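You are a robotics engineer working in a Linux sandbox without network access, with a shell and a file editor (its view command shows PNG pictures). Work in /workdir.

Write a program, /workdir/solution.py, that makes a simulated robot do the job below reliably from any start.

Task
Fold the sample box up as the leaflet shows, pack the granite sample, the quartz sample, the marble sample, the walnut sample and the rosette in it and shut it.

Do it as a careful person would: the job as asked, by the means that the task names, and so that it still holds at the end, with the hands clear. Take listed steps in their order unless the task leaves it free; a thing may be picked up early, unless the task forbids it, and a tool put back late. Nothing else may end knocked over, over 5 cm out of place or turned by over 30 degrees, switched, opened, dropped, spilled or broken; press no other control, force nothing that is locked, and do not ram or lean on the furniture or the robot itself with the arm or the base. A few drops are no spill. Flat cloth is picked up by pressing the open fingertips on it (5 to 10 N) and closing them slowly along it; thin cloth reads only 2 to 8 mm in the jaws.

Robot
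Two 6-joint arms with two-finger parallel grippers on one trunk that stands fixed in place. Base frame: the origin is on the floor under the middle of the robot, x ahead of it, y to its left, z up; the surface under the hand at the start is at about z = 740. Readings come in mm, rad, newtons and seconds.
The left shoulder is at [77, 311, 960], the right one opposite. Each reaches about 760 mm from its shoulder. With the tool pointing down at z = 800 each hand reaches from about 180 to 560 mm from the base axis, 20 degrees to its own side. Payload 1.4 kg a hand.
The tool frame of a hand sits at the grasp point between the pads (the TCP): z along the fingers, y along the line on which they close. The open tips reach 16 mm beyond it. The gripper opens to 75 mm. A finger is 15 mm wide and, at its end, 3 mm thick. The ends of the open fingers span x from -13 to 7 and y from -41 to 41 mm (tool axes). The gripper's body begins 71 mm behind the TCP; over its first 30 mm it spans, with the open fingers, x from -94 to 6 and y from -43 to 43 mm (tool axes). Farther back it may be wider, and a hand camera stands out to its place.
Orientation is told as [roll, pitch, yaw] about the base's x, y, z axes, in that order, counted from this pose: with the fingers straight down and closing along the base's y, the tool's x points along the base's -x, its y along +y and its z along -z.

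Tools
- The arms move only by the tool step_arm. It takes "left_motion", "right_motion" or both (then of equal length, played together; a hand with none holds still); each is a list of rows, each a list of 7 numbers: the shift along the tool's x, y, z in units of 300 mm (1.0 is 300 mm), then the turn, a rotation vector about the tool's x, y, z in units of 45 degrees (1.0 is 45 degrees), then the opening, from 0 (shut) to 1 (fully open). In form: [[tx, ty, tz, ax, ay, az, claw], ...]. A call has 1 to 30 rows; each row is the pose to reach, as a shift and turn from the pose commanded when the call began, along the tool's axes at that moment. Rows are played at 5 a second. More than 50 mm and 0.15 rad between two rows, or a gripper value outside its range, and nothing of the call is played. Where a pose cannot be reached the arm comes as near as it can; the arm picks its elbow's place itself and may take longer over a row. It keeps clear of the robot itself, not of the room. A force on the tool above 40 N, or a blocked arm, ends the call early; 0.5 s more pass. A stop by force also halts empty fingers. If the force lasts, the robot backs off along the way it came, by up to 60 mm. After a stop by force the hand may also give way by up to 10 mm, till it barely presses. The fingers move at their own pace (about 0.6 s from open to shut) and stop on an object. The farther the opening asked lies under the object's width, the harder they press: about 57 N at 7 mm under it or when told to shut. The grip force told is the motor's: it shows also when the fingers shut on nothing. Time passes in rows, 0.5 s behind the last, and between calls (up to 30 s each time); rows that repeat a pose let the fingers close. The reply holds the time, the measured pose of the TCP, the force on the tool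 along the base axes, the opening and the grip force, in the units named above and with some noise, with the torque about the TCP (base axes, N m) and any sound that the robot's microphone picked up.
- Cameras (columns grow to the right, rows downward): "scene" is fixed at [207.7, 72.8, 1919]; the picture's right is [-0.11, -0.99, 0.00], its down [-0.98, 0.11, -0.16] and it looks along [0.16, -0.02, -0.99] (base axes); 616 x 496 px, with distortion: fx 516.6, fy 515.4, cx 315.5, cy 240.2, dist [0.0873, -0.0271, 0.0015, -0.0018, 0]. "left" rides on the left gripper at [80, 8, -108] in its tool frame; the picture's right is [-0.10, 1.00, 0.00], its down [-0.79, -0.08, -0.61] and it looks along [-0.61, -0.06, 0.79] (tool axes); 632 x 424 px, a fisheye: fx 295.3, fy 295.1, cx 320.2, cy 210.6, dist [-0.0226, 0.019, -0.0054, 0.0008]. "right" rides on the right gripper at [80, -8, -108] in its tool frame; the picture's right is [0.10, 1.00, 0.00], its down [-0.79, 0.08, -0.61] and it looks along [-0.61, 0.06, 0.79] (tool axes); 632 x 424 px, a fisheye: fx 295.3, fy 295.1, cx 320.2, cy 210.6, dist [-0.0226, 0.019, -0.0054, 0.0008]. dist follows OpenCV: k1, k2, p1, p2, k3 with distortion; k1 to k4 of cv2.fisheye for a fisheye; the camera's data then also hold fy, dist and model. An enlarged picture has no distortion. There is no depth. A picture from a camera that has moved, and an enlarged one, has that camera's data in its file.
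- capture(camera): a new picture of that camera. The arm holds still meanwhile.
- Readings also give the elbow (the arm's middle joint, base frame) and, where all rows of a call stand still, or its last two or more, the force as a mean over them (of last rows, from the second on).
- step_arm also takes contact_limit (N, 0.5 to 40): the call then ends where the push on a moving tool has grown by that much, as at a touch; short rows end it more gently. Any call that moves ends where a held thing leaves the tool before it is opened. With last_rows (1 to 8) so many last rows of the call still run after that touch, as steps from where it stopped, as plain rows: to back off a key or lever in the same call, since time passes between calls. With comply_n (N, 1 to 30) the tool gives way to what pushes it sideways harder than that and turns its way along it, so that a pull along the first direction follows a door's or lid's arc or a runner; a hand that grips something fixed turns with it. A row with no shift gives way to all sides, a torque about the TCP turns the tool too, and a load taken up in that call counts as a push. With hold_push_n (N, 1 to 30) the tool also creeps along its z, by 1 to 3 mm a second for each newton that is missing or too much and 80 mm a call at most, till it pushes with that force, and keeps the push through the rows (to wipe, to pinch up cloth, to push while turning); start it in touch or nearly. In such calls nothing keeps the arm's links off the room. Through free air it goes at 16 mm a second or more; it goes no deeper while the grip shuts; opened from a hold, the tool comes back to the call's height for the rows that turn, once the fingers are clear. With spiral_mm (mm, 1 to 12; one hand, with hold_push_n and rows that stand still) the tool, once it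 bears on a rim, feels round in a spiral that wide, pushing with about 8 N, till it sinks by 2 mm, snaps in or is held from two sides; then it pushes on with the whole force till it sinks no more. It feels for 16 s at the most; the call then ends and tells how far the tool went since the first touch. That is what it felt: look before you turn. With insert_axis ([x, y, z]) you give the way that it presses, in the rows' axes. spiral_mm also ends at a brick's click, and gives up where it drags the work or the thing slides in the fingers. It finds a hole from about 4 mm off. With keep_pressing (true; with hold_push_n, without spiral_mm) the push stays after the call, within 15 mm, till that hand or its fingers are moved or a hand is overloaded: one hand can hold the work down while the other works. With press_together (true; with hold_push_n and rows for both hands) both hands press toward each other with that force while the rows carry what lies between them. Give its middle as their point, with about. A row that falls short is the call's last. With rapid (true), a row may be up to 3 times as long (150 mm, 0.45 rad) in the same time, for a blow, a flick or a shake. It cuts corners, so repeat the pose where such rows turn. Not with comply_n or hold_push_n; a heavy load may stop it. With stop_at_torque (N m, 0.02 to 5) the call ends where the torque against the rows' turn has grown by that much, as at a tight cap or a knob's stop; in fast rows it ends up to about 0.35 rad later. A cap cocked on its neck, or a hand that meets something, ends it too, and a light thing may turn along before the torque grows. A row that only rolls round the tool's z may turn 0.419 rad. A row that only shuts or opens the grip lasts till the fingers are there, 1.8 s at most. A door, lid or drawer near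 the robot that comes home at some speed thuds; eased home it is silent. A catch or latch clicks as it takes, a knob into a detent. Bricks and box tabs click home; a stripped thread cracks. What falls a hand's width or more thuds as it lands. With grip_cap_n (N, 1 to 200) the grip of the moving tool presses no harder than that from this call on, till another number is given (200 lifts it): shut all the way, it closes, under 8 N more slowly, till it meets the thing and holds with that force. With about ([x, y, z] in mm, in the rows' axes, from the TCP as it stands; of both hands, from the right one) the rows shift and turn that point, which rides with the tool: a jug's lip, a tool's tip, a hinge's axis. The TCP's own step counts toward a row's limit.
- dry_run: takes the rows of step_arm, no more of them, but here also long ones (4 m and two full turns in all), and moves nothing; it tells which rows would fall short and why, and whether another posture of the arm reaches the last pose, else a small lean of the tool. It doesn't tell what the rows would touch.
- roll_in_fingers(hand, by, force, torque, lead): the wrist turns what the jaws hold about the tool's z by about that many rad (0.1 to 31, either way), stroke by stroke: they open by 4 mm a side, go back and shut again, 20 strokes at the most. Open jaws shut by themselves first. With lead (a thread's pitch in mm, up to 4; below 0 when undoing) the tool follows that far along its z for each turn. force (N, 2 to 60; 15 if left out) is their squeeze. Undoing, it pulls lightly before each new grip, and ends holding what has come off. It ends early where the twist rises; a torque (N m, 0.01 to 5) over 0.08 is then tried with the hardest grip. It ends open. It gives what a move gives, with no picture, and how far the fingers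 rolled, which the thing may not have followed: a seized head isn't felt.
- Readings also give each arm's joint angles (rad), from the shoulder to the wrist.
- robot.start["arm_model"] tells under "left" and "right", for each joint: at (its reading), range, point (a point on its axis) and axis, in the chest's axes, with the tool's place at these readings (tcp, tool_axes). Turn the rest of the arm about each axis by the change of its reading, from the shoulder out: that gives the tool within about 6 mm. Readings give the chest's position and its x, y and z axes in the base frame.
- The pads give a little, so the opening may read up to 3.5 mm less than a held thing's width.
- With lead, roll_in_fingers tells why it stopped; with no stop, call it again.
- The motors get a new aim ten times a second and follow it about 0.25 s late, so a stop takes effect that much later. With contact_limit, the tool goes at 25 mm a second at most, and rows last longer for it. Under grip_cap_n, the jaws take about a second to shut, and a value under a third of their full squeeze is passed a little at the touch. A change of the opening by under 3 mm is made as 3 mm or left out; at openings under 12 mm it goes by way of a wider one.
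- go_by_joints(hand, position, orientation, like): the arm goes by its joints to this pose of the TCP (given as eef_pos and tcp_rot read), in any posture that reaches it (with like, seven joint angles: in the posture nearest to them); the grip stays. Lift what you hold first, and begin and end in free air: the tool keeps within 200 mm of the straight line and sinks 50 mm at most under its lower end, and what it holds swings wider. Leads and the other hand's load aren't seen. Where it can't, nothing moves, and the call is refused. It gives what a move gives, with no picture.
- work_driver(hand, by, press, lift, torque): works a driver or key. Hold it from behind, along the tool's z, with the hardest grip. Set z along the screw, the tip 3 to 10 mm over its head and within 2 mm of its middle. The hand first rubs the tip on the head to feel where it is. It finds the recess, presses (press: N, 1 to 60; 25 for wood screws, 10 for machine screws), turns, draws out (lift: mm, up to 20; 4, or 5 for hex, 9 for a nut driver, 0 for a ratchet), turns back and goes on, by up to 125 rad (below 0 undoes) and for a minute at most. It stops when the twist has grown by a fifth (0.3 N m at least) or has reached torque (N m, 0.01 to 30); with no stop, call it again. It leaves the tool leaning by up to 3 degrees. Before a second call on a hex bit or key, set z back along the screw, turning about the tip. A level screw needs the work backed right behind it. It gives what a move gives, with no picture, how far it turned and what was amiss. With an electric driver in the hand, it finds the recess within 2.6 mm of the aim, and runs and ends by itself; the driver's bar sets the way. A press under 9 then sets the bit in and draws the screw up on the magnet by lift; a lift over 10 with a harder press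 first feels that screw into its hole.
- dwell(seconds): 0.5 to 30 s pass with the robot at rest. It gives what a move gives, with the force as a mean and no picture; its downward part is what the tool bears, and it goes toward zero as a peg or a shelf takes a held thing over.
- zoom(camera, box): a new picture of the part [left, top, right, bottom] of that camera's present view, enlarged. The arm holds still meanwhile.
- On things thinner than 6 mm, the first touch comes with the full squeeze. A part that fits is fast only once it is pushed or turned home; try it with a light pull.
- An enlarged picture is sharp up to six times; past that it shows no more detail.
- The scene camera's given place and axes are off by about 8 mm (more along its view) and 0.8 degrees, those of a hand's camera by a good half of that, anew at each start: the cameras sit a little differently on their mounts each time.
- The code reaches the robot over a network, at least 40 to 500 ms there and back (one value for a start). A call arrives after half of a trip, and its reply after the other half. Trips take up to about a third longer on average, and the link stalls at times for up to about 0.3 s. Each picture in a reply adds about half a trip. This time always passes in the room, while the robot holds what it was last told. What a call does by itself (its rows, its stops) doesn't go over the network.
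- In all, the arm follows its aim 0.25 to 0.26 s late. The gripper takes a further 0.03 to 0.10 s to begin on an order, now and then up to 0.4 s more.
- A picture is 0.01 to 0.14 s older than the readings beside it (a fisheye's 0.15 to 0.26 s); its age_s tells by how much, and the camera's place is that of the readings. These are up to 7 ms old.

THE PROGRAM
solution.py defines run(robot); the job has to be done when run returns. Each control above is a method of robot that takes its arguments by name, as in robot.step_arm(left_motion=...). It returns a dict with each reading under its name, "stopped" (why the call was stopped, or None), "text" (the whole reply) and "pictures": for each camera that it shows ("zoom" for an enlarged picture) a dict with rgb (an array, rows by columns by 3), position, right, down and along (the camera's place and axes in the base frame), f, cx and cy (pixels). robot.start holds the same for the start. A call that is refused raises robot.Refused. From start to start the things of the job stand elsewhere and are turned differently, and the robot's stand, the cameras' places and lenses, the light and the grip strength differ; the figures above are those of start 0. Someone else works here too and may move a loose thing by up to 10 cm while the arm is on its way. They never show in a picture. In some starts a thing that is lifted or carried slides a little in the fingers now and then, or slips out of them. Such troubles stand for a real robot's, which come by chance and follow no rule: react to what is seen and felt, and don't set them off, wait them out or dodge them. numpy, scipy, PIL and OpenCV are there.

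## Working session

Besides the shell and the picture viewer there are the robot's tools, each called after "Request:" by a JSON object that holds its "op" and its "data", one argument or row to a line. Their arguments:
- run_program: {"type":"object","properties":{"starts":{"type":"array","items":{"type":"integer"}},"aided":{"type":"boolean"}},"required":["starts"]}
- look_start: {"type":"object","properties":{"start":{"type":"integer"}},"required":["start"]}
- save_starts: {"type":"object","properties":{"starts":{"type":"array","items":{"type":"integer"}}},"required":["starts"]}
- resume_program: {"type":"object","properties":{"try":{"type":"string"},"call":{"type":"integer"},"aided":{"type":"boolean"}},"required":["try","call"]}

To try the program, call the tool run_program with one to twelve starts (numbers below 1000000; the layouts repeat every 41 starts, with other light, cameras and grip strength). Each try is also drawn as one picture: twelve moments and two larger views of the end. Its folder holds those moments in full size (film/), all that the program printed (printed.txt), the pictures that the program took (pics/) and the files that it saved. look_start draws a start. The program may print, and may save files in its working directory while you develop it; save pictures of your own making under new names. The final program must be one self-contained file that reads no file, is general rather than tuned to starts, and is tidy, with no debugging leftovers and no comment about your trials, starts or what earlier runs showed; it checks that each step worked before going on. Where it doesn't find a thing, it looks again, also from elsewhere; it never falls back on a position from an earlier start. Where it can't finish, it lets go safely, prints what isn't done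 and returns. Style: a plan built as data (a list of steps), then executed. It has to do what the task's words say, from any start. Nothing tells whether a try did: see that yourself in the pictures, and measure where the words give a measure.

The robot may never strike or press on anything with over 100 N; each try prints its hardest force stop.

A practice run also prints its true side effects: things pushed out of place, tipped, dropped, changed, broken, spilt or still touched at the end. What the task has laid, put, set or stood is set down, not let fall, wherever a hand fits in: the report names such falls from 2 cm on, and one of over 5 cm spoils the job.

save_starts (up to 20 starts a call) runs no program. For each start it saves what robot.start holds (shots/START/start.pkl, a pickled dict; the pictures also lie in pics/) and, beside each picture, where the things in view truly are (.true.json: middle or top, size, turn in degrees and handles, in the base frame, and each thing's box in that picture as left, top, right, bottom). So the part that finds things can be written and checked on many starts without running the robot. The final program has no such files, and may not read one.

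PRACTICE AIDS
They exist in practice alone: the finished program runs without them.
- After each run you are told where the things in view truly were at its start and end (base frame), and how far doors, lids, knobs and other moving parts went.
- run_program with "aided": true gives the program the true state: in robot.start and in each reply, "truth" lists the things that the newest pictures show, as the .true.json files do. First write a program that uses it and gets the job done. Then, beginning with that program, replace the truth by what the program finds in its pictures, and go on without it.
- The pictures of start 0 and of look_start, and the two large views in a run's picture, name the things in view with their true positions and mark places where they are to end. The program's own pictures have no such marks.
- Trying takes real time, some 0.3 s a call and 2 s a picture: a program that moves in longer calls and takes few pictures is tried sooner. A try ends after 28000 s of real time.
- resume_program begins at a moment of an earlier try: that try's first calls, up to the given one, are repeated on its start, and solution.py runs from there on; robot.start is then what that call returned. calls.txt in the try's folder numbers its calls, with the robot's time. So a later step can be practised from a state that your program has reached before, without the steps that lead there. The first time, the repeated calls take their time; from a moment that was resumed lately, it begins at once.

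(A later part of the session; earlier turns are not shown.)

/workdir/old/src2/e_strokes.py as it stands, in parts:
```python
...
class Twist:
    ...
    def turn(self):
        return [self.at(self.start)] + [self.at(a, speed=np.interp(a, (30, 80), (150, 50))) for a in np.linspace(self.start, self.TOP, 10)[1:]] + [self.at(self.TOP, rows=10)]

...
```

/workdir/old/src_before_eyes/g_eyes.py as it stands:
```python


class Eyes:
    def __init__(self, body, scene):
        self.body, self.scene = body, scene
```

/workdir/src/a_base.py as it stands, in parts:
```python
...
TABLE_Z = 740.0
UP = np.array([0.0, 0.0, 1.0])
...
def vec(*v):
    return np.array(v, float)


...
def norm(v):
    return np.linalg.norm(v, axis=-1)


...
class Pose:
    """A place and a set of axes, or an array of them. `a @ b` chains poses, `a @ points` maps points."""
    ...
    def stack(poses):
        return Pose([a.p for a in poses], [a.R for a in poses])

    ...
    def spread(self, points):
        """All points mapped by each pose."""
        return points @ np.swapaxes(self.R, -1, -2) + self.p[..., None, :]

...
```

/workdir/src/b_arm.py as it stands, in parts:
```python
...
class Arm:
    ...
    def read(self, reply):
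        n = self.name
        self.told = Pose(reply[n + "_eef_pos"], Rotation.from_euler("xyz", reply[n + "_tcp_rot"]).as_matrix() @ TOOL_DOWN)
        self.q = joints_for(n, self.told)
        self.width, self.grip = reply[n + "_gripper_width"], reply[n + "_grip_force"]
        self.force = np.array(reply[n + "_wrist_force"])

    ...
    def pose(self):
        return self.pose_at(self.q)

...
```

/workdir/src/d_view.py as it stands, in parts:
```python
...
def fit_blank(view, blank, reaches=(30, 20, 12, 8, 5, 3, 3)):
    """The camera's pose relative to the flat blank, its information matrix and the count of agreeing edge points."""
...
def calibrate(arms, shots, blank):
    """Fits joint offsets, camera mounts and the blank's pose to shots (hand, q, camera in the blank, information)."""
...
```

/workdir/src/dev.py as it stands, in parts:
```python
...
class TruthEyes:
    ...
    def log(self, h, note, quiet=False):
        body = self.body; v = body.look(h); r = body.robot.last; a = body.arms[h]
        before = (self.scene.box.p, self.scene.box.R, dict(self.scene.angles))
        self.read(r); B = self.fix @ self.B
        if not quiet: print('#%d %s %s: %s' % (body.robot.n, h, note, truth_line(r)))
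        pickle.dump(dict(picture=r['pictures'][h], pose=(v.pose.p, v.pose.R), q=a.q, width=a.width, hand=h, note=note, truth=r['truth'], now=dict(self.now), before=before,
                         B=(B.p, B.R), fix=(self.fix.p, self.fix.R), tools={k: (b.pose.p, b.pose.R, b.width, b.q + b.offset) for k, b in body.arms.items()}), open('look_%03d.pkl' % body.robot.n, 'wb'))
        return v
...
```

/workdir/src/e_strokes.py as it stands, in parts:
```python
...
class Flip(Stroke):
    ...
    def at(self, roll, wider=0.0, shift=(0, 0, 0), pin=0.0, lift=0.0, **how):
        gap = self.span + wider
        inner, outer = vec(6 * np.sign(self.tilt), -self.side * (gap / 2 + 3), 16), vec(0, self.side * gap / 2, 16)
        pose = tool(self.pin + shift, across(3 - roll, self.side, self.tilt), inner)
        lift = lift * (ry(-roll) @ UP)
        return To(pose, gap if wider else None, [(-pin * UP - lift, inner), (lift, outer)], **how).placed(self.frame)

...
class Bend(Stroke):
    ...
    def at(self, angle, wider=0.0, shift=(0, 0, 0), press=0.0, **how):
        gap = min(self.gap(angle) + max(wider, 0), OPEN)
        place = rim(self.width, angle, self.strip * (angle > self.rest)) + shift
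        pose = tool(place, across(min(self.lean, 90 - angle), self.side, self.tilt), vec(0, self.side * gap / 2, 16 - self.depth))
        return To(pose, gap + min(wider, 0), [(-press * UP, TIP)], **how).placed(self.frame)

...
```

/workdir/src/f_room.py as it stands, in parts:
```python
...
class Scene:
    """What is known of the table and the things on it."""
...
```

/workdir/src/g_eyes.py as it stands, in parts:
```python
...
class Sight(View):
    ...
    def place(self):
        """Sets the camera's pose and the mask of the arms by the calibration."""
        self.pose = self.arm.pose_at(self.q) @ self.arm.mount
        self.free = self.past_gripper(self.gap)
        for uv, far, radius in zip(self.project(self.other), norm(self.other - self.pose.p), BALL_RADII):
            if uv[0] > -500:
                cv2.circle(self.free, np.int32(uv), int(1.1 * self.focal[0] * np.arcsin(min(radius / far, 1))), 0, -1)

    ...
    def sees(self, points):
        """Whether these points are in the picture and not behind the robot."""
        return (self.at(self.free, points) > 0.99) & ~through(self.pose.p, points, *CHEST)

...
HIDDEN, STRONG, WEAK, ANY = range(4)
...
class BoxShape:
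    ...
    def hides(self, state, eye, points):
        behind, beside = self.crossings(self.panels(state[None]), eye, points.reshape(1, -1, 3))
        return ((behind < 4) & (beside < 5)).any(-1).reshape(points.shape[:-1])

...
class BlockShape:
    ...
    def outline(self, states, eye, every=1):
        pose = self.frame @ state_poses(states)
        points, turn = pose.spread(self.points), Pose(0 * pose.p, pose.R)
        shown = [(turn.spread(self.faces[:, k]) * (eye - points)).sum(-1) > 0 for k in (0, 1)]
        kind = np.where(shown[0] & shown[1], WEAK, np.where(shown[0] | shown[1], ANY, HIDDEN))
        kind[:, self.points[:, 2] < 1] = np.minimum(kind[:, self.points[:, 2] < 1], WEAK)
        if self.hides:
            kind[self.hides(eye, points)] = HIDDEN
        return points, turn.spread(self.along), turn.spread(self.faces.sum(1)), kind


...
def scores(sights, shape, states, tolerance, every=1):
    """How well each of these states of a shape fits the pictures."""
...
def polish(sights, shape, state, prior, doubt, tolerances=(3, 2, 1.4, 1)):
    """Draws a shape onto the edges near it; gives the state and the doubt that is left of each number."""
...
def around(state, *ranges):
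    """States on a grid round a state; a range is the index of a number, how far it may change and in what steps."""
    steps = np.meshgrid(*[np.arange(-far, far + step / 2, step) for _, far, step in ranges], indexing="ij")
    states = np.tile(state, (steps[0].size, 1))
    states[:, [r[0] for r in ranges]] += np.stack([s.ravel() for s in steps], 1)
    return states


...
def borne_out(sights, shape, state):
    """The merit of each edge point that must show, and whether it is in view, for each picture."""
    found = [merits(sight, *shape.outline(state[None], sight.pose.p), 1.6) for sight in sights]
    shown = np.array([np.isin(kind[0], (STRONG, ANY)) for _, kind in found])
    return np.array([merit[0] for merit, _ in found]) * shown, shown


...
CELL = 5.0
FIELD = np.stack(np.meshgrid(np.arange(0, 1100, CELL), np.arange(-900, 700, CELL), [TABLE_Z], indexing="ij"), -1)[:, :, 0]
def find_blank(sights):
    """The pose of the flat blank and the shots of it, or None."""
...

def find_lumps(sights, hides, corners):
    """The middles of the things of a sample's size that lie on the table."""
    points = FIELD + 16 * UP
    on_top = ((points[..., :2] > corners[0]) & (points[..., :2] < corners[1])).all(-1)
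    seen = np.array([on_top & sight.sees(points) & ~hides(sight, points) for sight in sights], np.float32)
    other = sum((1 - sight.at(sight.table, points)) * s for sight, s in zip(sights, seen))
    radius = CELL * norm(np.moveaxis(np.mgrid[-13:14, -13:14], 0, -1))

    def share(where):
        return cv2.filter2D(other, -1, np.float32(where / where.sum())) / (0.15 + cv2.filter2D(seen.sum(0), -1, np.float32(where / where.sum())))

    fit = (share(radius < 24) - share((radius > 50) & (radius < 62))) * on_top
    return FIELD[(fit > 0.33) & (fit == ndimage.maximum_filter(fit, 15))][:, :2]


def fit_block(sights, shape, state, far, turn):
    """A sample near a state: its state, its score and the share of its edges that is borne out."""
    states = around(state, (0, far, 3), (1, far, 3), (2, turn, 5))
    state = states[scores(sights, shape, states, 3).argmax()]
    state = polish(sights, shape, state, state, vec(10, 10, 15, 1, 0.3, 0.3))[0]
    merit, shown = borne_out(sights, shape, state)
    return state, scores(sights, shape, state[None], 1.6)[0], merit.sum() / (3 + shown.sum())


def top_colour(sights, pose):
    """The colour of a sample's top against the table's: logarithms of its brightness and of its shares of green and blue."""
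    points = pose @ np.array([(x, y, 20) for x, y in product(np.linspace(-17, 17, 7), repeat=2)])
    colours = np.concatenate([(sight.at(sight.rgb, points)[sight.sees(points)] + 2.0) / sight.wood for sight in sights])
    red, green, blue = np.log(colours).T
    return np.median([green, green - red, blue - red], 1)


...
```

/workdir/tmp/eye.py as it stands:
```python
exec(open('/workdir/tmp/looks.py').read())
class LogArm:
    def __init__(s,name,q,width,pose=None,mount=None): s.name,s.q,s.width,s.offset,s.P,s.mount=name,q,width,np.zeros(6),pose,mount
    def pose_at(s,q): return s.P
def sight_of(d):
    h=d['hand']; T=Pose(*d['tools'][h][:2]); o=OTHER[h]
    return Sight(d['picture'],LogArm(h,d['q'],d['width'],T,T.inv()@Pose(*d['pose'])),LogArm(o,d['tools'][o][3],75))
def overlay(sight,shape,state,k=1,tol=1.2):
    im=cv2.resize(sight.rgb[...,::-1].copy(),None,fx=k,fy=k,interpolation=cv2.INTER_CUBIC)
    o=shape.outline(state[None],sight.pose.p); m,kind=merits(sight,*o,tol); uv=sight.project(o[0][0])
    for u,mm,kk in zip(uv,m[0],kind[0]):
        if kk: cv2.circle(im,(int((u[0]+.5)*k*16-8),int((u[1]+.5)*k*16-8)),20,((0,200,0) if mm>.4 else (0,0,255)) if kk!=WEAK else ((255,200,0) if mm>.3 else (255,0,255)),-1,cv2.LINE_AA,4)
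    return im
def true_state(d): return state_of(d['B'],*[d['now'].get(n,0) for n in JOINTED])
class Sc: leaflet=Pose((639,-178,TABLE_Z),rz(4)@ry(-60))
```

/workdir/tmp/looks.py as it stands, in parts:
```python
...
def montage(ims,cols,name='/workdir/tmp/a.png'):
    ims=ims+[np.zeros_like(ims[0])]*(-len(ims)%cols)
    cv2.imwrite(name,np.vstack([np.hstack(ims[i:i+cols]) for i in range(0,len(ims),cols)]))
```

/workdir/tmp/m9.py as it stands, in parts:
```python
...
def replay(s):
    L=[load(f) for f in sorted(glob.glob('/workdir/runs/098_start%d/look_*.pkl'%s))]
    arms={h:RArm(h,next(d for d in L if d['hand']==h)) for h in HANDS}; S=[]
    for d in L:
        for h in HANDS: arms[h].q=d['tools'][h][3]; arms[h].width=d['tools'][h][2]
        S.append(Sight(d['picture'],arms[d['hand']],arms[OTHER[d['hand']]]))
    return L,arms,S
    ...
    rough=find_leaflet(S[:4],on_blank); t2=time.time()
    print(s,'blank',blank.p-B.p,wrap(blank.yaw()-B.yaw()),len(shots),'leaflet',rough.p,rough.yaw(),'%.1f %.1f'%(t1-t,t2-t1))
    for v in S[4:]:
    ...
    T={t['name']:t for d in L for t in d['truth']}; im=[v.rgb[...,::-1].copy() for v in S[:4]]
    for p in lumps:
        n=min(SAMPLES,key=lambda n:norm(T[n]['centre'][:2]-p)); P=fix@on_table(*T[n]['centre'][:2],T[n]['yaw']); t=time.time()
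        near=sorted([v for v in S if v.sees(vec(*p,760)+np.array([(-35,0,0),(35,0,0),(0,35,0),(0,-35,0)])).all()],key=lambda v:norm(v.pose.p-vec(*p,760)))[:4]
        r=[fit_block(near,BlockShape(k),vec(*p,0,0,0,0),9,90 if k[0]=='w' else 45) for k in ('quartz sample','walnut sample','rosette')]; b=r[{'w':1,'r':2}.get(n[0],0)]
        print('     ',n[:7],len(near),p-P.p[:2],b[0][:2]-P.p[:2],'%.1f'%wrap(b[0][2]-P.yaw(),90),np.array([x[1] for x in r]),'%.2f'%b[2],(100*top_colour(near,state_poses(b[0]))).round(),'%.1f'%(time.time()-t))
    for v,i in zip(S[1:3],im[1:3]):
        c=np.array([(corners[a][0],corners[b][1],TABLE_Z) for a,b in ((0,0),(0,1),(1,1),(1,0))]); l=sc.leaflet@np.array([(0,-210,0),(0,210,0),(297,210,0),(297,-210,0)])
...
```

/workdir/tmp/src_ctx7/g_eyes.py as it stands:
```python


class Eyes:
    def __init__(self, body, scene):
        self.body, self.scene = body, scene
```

```bash
cd /workdir && cat > tmp/m10.py <<'EOF'
__name__='x'
exec(open('/workdir/tmp/m9.py').read())
ims=[]
for s in (43,59,61):
    L,arms,S=replay(s); sc=Scene(arms)
    blank,shots=find_blank(S[:4])
    for v in S[4:]:
        cam,H,n=fit_blank(v,blank)
        if n>60: shots.append((v.arm.name,v.q,cam,H))
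    blank,miss=calibrate(arms,shots,blank)
    for v in S: v.place()
    F=np.stack(np.meshgrid(np.arange(100,1100,3.),np.arange(-900,600,3.),[TABLE_Z+10],indexing='ij'),-1)[:,:,0]
    seen=np.array([v.sees(F) for v in S])
    a=np.nanmedian([np.where(k[...,None],v.at(v.rgb,F),np.nan) for v,k in zip(S,seen)],0)
    t=sum(v.at(v.table,F)*k for v,k in zip(S,seen))/(seen.sum(0)+.01)
    ims+=[np.uint8(np.nan_to_num(a))[::-1,::-1,::-1].copy(),cv2.cvtColor(np.uint8(255*t)[::-1,::-1].copy(),cv2.COLOR_GRAY2BGR)]
montage(ims[::2]+ims[1::2],3)
EOF
python3 tmp/m10.py 2>&1 | grep -v Warn | tail -3
```

```text
  a=np.nanmedian([np.where(k[...,None],v.at(v.rgb,F),np.nan) for v,k in zip(S,seen)],0)
```

View /workdir/tmp/a.png

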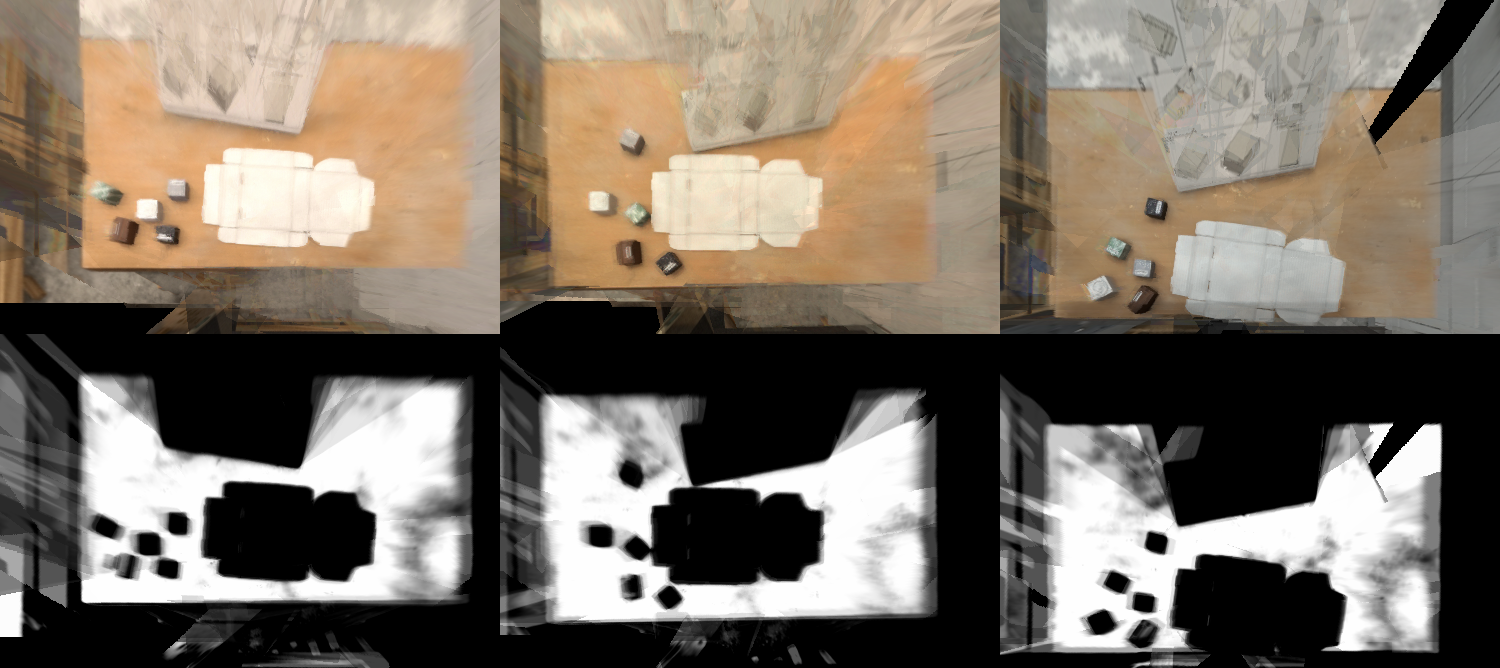

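```bash
cd /workdir && python3 - <<'EOF'
s=open('src/g_eyes.py').read()
a=s.index('def find_lumps'); b=s.index('def fit_block')
s=s[:a]+'''def find_lumps(sights, hides, corners):
    """The middles of what has a sample's size and is paler or darker than the wood round it, the likeliest first."""
    points = FIELD + 16 * UP
    on_top = ((points[..., :2] > corners[0]) & (points[..., :2] < corners[1])).all(-1)
    seen = np.array([on_top & sight.sees(points) & ~hides(sight, points) for sight in sights]) * [sight.at(sight.nearness, points) for sight in sights]
    shade = np.array([np.log(sight.at(sight.rgb, points)[..., 0] + 10.0) - np.log(sight.wood[0]) for sight in sights])
    shade, wood = ((seen * a).sum(0) / (seen.sum(0) + 1e-6) for a in (shade, [sight.at(sight.table, points) for sight in sights]))
    radius = CELL * norm(np.moveaxis(np.mgrid[-13:14, -13:14], 0, -1))
    disc, ring = (np.float32(where / where.sum()) for where in (radius < 24, (radius > 50) & (radius < 62)))
    wood *= np.clip(1.3 + 3.5 * (shade - cv2.filter2D(shade * wood, -1, ring) / (cv2.filter2D(wood, -1, ring) + 0.01)), 0, 1)
    fit = cv2.filter2D(seen.any(0) - wood, -1, disc) * np.sqrt(np.abs(cv2.filter2D(wood, -1, ring)))
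    found = (fit > 0.35) & (fit == ndimage.maximum_filter(fit, 15))
    return FIELD[found][np.argsort(-fit[found]), :2]


'''.replace(' * [sight.at(sight.nearness, points) for sight in sights]',' / [norm(points - sight.pose.p) ** 3 / 300 ** 3 for sight in sights]')+s[b:]
a=s.index('def fit_block'); b=s.index('def top_colour')
s=s[:a]+'''def fit_block(sights, shape, state, far, turn):
    """A sample near a state: its state, its score and the share of its edges that is borne out."""
    states = around(state, (0, far, 4), (1, far, 4), (2, turn, 7.5))
    state = states[scores(sights, shape, states, 3.5, 2).argmax()]
    state = polish(sights, shape, state, state, vec(10, 10, 15, 1, 0.3, 0.3))[0]
    merit, shown = borne_out(sights, shape, state)
    return state, scores(sights, shape, state[None], 1.6)[0], merit.sum() / (3 + shown.sum())


'''+s[b:]
s=s.replace('''        points, turn = pose.spread(self.points), Pose(0 * pose.p, pose.R)
        shown = [(turn.spread(self.faces[:, k]) * (eye - points)).sum(-1) > 0 for k in (0, 1)]''','''        points, turn, faces = pose.spread(self.points[::every]), Pose(0 * pose.p, pose.R), self.faces[::every]
        shown = [(turn.spread(faces[:, k]) * (eye - points)).sum(-1) > 0 for k in (0, 1)]''')
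s=s.replace('''        kind[:, self.points[:, 2] < 1] = np.minimum(kind[:, self.points[:, 2] < 1], WEAK)
''','''        kind = np.where(self.points[::every, 2] < 1, np.minimum(kind, WEAK), kind)
''').replace("turn.spread(self.along), turn.spread(self.faces.sum(1)), kind","turn.spread(self.along[::every]), turn.spread(faces.sum(1)), kind")
open('src/g_eyes.py','w').write(s)
s=open('tmp/m9.py').read()
s=s.replace("for p in lumps:","junk=[]\n    for p in lumps[:9]:").replace("        r=[fit_block(near","        if not near: continue\n        r=[fit_block(near").replace("0,0,0,0),9,","0,0,0,0),16,")
s=s.replace("        print('     ',n[:7]","        if norm(p-P.p[:2])>40: junk.append((round(max(x[1] for x in r)),round(max(x[2] for x in r),2))); continue\n        print('     ',n[:7]")
s=s.replace("    for v,i in zip","    print('      junk',np.array(junk).tolist())\n    for v,i in zip").replace("    print(s,'blank'","    (s,'blank'")
open('tmp/m9.py','w').write(s)
EOF
python3 tmp/m9.py
```

```text
   cal [ 2.7 -2.9  0.5] miss 4.0 leaflet [ 730. -104.  740.] -7.999999999999998 table (array([ 300., -820.]), array([985., 365.])) 25 0.9
      quartz  4 [-3.1 -7.1] [1.4 1.5] 0.3 [58.7 27.7 26.7] 0.76 [23. 22. 54.] 0.6
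      granite 4 [-11.1 -13.2] [ 0.3 -0.5] -0.3 [46.2 21.5 11.7] 0.68 [-26.  21.  52.] 0.5
      rosette 4 [ 7.8 -7.1] [-0.6 -3. ] -0.9 [33.4 22.2 43.2] 0.69 [46. 26. 57.] 0.5
      walnut  4 [-15.3 -19.2] [1.1 0.2] -1.8 [17.3 45.4 14.8] 0.63 [-23.   6.  27.] 0.5
      marble  4 [-12.3 -26.1] [-1.4 -5.2] -0.8 [27.6 17.9  4.2] 0.48 [32. 29. 55.] 0.5
      junk [[-8.0, 0.19], [-10.0, 0.24], [0.0, 0.35], [-7.0, 0.26]]
   cal [-4.9  3.2  0.2] miss 6.3 leaflet [ 758. -188.  740.] -4.999999999999999 table (array([ 295., -765.]), array([980., 425.])) 20 0.7
      rosette 4 [-10.1  -2.8] [-5. -1.] -0.4 [22.8 14.9 40.9] 0.66 [50. 18. 43.] 0.4
      granite 4 [-20.8 -11.7] [-2.8  5.1] 2.1 [24.8 18.3  9.1] 0.47 [-40.  19.  50.] 0.5
      marble  4 [-17.1 -10.1] [-4.1  3.6] -0.5 [45.7 19.2 22.1] 0.66 [34. 27. 52.] 0.5
      quartz  4 [-5.3 -4.9] [-6.2  3.9] 1.1 [41.9 20.8 27.6] 0.69 [28. 20. 49.] 0.5
      junk [[13.0, 0.47], [-4.0, 0.31], [-5.0, 0.22], [-2.0, 0.33], [-3.0, 0.31]]
   cal [-1.1  8.9  0.3] miss 5.1 leaflet [ 702. -184.  740.] 7.999999999999998 table (array([ 250., -715.]), array([935., 485.])) 23 0.9
      walnut  4 [ -4.  -14.7] [-1.7 -0.7] 0.7 [22.2 56.4 20.5] 0.75 [-18.   4.  26.] 0.5
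      rosette 4 [-10.4  -6.9] [-4.7 -5. ] -0.6 [42.1 32.3 50. ] 0.76 [51. 23. 54.] 0.5
      marble  4 [-8.2 -9.6] [-1.8 -0.9] 1.5 [47.4 23.1 21.2] 0.66 [37. 31. 57.] 0.6
      granite 4 [ 4.1 -5.5] [-0.6 -2. ] -1.2 [57.4 26.2 21.1] 0.77 [-65.  22.  54.] 0.6
      quartz  4 [-16.1  -0.3] [-3.2  2.8] 1.6 [37.2 19.1 18.6] 0.56 [28. 22. 52.] 0.5
      junk [[6.0, 0.44], [-9.0, 0.29], [4.0, 0.41], [-1.0, 0.38]]
   cal [ 4.6 -4.2  0.1] miss 4.6 leaflet [ 594. -148.  740.] -7.0 table (array([ 155., -870.]), array([840., 310.])) 20 0.6
      quartz  4 [-0.8 -2.4] [0.6 2.1] -0.2 [51.6 20.4 30.1] 0.67 [41. 21. 53.] 0.5
      marble  4 [ -4.8 -11.4] [-0.8  2.1] -0.2 [44.4 17.7 12.8] 0.62 [41. 25. 56.] 0.5
      walnut  3 [-5.2  2.5] [-2.2  1.8] -1.5 [20.1 28.9  5.8] 0.55 [-36.   3.  25.] 0.4
      granite 4 [ -6.6 -13.4] [-0.9  3.6] 0.4 [32.1 11.3 10.4] 0.54 [-2. 21. 52.] 0.5
      rosette 2 [ 3.7 -2.1] [-1.2  1.6] -0.8 [16.5 10.8 24.1] 0.69 [38. 21. 49.] 0.2
      junk [[-5.0, 0.34], [-9.0, 0.27], [1.0, 0.36], [0.0, 0.3]]
   cal [-2.7 -0.8  0.2] miss 3.9 leaflet [ 562. -148.  740.] 12.000000000000002 table (array([ 145., -725.]), array([840., 470.])) 30 0.6
      granite 4 [ -6.4 -13.8] [0.8 1. ] -0.0 [38.4 16.9 20.2] 0.60 [-44.  22.  55.] 0.5
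      rosette 2 [-2.9 -5. ] [2.7 0. ] -1.1 [17.1 14.8 28.6] 0.79 [40. 21. 49.] 0.3
      marble  4 [-2.  -4.4] [2.8 3. ] -1.1 [39.5 17.1 21.9] 0.60 [30. 30. 55.] 0.5
      quartz  4 [ -1.3 -15.2] [2.6 1.3] -0.7 [48.1 25.8 19.7] 0.70 [22. 22. 53.] 0.5
      walnut  2 [-0.3 -6.9] [1.9 2.9] -0.6 [12.  29.8 11.3] 0.73 [-67.  -6.   5.] 0.3
      junk [[-1.0, 0.4], [4.0, 0.39], [-4.0, 0.24], [-4.0, 0.32]]
   cal [5.8 4.7 0.3] miss 5.0 leaflet [ 746. -212.  740.] -10.0 table (array([ 305., -810.]), array([990., 370.])) 23 0.9
      quartz  4 [-8.1 -2.6] [0.1 0.7] -0.7 [54.4 28.5 23.9] 0.74 [21. 22. 53.] 0.5
      walnut  4 [ -7.7 -13.1] [1.5 3. ] -0.6 [16.5 52.5 18. ] 0.69 [-32.   5.  27.] 0.5
      granite 4 [-10.1 -23.9] [ 1.5 -0.5] -0.8 [40.5 17.3 17.3] 0.66 [-35.  20.  49.] 0.5
      marble  4 [-15.3  -0.9] [ 0.1 -0.1] -0.1 [51.6 21.8 28.1] 0.68 [29. 29. 55.] 0.6
      rosette 4 [-2.5 -6. ] [ 0.2 -1.5] -0.4 [35.7 16.  56.4] 0.80 [43. 22. 52.] 0.5
      junk [[13.0, 0.52], [-3.0, 0.31], [-2.0, 0.33], [-3.0, 0.29]]
```

```bash
cd /workdir && cat exp/e54.py && sed -n '/^class Swing/,$p' src/e_strokes.py
```

```text
def run(robot):
    job = load_state(robot, '096_start39', 621)[0]
    sc = job.scene
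    shut = Step("shut", None, lambda angles: [Swing.kinds(angles), Guide.kinds()], {}, {})
    job.coming = []
    h, o, s, g = 'right', 'left', Swing.kinds(sc.angles)[18], Guide(-25, -1, 8, 20)
    job.play(o, [g.at(z=64)] + g.land()); job.hover(h, s)
    save_state(job, 'hover', h, s, g); job.body.heard = ''
    def N(text):
        job.eyes.snap(text, 330, (0, 0, 60)); job.eyes.infer(); a = job.eyes.now
        print('      op %.0f BW %.0f' % (180 - a['back wall'] - a['lid'], a['back wall']), tip(job, h)[:70], '|', tip(job, o)[:70], job.body.heard)
    N('held')
    job.play(h, s.fork() + [s.at(a, press=2) for a in np.linspace(s.start, 45, 5)] + [To(rows=2)]); N('45')
    job.play(o, g.make_way())
    job.play(h, [s.at(35, press=2.4), s.at(23, press=2.8, speed=30), To(rows=2)]); N('23')
    save_state(job, 'ajar', h, s, g)
    for k in range(4):
        job.body.move({o: [g.push_in(), To(rows=2)], h: [s.at(22, press=4, counter=2, rows=6)]}, sc.box)
        miss = vec(g.along, g.IN, 61) - sc.box.inv() @ (job.arms[o].pose @ TIP)
        N('poke')
        if abs(miss[1]) < 2: break
        g.lead += 0.9 * miss * (0, 1, 1)
    job.play(h, [s.at(8, press=9, counter=1, speed=30), To(rows=2)]); N('10')
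    g.lead *= 0
    job.play(o, g.leave()); N('guide left')
    for f in (9, 16):
        job.play(h, [s.at(0, press=f, speed=30), To(rows=4)]); N('press %d' % f)
    save_state(job, 'pressed', h, s, g)
    job.play(h, [s.at(0)] + s.leave()); N('left'); job.body.wait(20); N('later')
    job.eyes.log('left', 'after'); job.eyes.log('right', 'after'); job.eyes.use()
    save_state(job, 'end')
class Swing(Stroke):
    """Shut fingers reach behind one edge of the lid and swing it over till it is ajar."""

    INSET, LEVER, AJAR = 24.0, 50.0, 23.0
    touches = ("back wall", "lid", "lid flap", "right lid wing", "left lid wing")
    moves = {"back wall": 90, "lid": 90 - AJAR}

    def __init__(self, angles, end, lean, turn, camera):
        self.angles, self.end, self.lean, self.turn, self.camera = dict(angles), end, lean, turn, camera
        self.start = 180 - angles["back wall"] - angles["lid"]
        self.cost = abs(lean - 45) / 4 + abs(turn) / 8

    @classmethod
    def kinds(cls, angles):
        return [cls(angles, *how) for how in product((1, -1), (35, 45, 55), (-30, -15, 0, 15), (-90, -135, 180))]

    def at(self, opening, clear=0.0, away=(0, 0, 0), press=0.0, counter=0.0, speed=100, **how):
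        toward = 90 - self.end * (90 - self.turn)
        R = upright(toward + self.end * self.camera, np.interp(opening, (40, 100), (30, self.lean)), toward)
        normal, fingers = rx(-opening) @ UP, SHUT_FINGERS @ R.T
        sunk = (fingers @ normal)[fingers[:, 0] * self.end < self.INSET + 1.5].min()
        place = lid_point(back_wall_at(self.angles, opening), opening, self.LEVER, sunk - 1.5 - clear)
        return To(tool(place + (vec(92.4 - self.INSET, 0, 0) + away) * (self.end, 1, 1), R), 0,
                  [(-press * normal - vec(0, counter, 0), TIP)], speed, **how)

    def fork(self):
        return [self.at(self.start, 12, (35, 0, 0), speed=150), self.at(self.start, 12)]

    def bend(self):
        return [self.at(a, press=np.interp(a, (30, 130), (1.2, 0))) for a in np.linspace(self.start, self.AJAR, 10)]

    def leave(self):
        return [self.at(45), self.at(65), self.at(80, 6), self.at(80, 10, (60, 0, 30))]

    def keys(self):
        return [self.at(self.start, 12, (55, -15, 45)), self.fork()[-1], self.at(80), self.at(self.AJAR), self.leave()[-1]]


class Prop(Swing):
    """Holds the back wall steep by the lid, so that the back ears slide in along it while the sides come upright."""

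    AJAR = 98.0

    def bend(self):
        return [self.at(a, press=np.interp(a, (self.AJAR, 130), (1.2, 0))) for a in np.linspace(self.start, self.AJAR, 5)]

    def leave(self):
        return [self.at(115), self.at(125, 6), self.at(125, 10, (55, -15, 45))]

    def keys(self):
        return [self.at(self.start, 12, (55, -15, 45)), self.fork()[-1], self.at(self.AJAR)]


class Guide(Stroke):
    """Shut fingertips hold the box by the top of its front wall, and then push the flap in over it."""

    TOP, IN = -78.0, -69.0
    touches = ("front wall", "wall top", "inner wall", "right front ear", "left front ear", "lid", "lid flap")

    def __init__(self, along, side, lean, tilt):
        self.along, self.R = along, rz(-90) @ across(lean, side, tilt)
        self.cost, self.lead = abs(along) / 15 + abs(lean - 22) / 4 + abs(tilt) / 6, np.zeros(3)

    @classmethod
    def kinds(cls):
        return [cls(*how) for how in product((-30, 0, 30), (1, -1), (16, 22, 30), (-15, 0, 15, 30))]

    def at(self, y=TOP, z=56.0, push=(0, 0, 0), speed=60, **how):
        return To(tool(vec(self.along, y, z) + self.lead, self.R), 0, [(vec(*push), TIP)], speed, **how)

    def land(self):
        return [self.at(z=64, speed=100), self.at(rows=3), self.at(push=(0, 0, -7), rows=3)]

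    def make_way(self):
        return [self.at(z=60, rows=3), self.at(-108, 64)]

    def push_in(self):
        return self.at(self.IN, 61, (0, 3.0, 0), speed=40, rows=4)

    def leave(self):
        return [self.at(-88, 68), self.at(-112, 115, speed=150)]

    def keys(self):
        return [self.at(-112, 115), self.land()[-1], self.push_in()]


class Take(Stroke):
    """Grips a sample across its width, in the sample's frame."""

    FORCE, TILTS = 35, (0, 12, 22)

    def __init__(self, name, quarter, tilt):
        self.width, self.tilt = SAMPLES[name][1], tilt
        turn = rz(90 * quarter)
        self.grip = tool(turn @ vec(0, -3 * sin(tilt), 4 + 6 * sin(tilt)), turn @ across(0, 1, tilt))
        self.cost = abs(tilt - 10) / 6

    @classmethod
    def kinds(cls, name):
        quarters = (1, 3) if SAMPLES[name][0] > SAMPLES[name][1] else range(4)
        return [cls(name, *how) for how in product(quarters, cls.TILTS)]

    def at(self, height, gap=0.0, **how):
        return To(self.grip.shifted(height * UP), gap, [], **how)

    def keys(self):
        return [self.at(68, OPEN), self.at(0, OPEN)]


class Put(Take):
    """Sets a sample down at its place in the box."""

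    hands = ("left",)

    def __init__(self, name, quarter, tilt):
        super().__init__(name, quarter, tilt)
        self.grip = self.grip.shifted(vec(*PLACES[name][:2], CARD))

    @classmethod
    def kinds(cls, name):
        return [cls(name, *how) for how in product((1, 3) if PLACES[name][2] == "y" else (0, 2), cls.TILTS)]

    def keys(self):
        return [self.at(65, self.width), self.at(0, self.width + 6)]


class Slide(Stroke):
    """The shut fingers lean over a sample, bear on its far top edge and draw it along; in the sample's frame."""

    PRESS = 3.0

    def __init__(self, name, heading, length, lean, camera):
        half, self.way = vec(*SAMPLES[name][:2]) / 2, vec(cos(heading), sin(heading), 0)
        self.edge = UP * SAMPLES[name][2] - self.way * ((half / (np.abs(self.way[:2]) + 1e-6)).min() + 2)
        self.length, self.R = length, upright(heading + camera, lean, heading)
        self.touch = vec(0, 5.5 * np.sign(-self.R[2, 1]), 16 - min(10 / cos(lean), 16))
        self.cost = abs(wrap(heading, 90)) / 2 + abs(lean - 40) / 5 + length / 40

    @classmethod
    def kinds(cls, name):
        return [cls(name, *how) for how in product(range(0, 360, 15), (40, 75, 110, 150), (25, 40, 55), (90, -90))]

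    def at(self, along, height=0.0, press=0.0, **how):
        return To(tool(self.edge + along * self.way + height * UP, self.R, self.touch), 0, [(-press * UP, self.touch)], **how)

    def draw(self):
        return [self.at(-4, 8), self.at(-2, 0, self.PRESS, speed=40), self.at(self.length, 0, self.PRESS, speed=80), To(rows=2)]

    def leave(self):
        return [self.at(self.length - 5, 6), self.at(self.length - 15, 55)]

    def keys(self):
        return [self.at(-4, 50), self.at(-4), self.at(self.length), self.leave()[-1]]
```

```bash
cd /workdir && df -h . | tail -1; du -sh runs; ls runs/098_start43/pics | head -5; ls runs/098_start43/look* | head -2; cat mk.sh; grep -n "^class \|    def kinds\|    hands\|farthest\|beside" src/e_strokes.py | head -70
```

```text
/dev/vda        252G  3.5G   78G   5% /
1.9G	runs
000_left.json
000_left.png
000_right.json
000_right.png
000_scene.json
runs/098_start43/look_004.pkl
runs/098_start43/look_007.pkl
#!/bin/bash
cd /workdir; cat src/[a-z]_*.py src/dev.py "$1" > solution.py; python3 -c "import solution"
27:class Stroke:
28:    hands = HANDS
31:    beside = [slice(None)]    # the keys that it is at during each stroke of the other hand
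33:    farthest = 900.0  # how far from the shoulder the arm is firm enough for it
40:class Flip(Stroke):
45:    farthest = 475.0
54:    def kinds(cls, name, angles):
84:class Bend(Stroke):
97:    def kinds(cls, name, angles):
125:class Flatten(Stroke):
136:    def kinds(cls, name):
157:class Hold(Stroke):
166:    def kinds(cls, rows, press=18.0):
183:class Twist(Stroke):
196:    def kinds(cls, name, angles):
221:class Raise(Stroke):
233:    def kinds(cls, angles):
254:class Heave(Stroke):
269:    def kinds(cls, angles):
297:class Shove(Stroke):
309:    def kinds(cls, angles):
333:class Pinch(Stroke):
343:    def kinds(cls, name, angles, upright, places=(-50, 0, 50)):
361:class Roll(Stroke):
367:    moves, beside = {"front wall": 90, "inner wall": 78}, [slice(0, 4), slice(3, 4), slice(3, 4), slice(3, 5), slice(4, 7)]
374:    def kinds(cls, angles):
436:class Swing(Stroke):
449:    def kinds(cls, angles):
474:class Prop(Swing):
489:class Guide(Stroke):
500:    def kinds(cls):
522:class Take(Stroke):
534:    def kinds(cls, name):
545:class Put(Take):
548:    hands = ("left",)
555:    def kinds(cls, name):
562:class Slide(Stroke):
575:    def kinds(cls, name):
```

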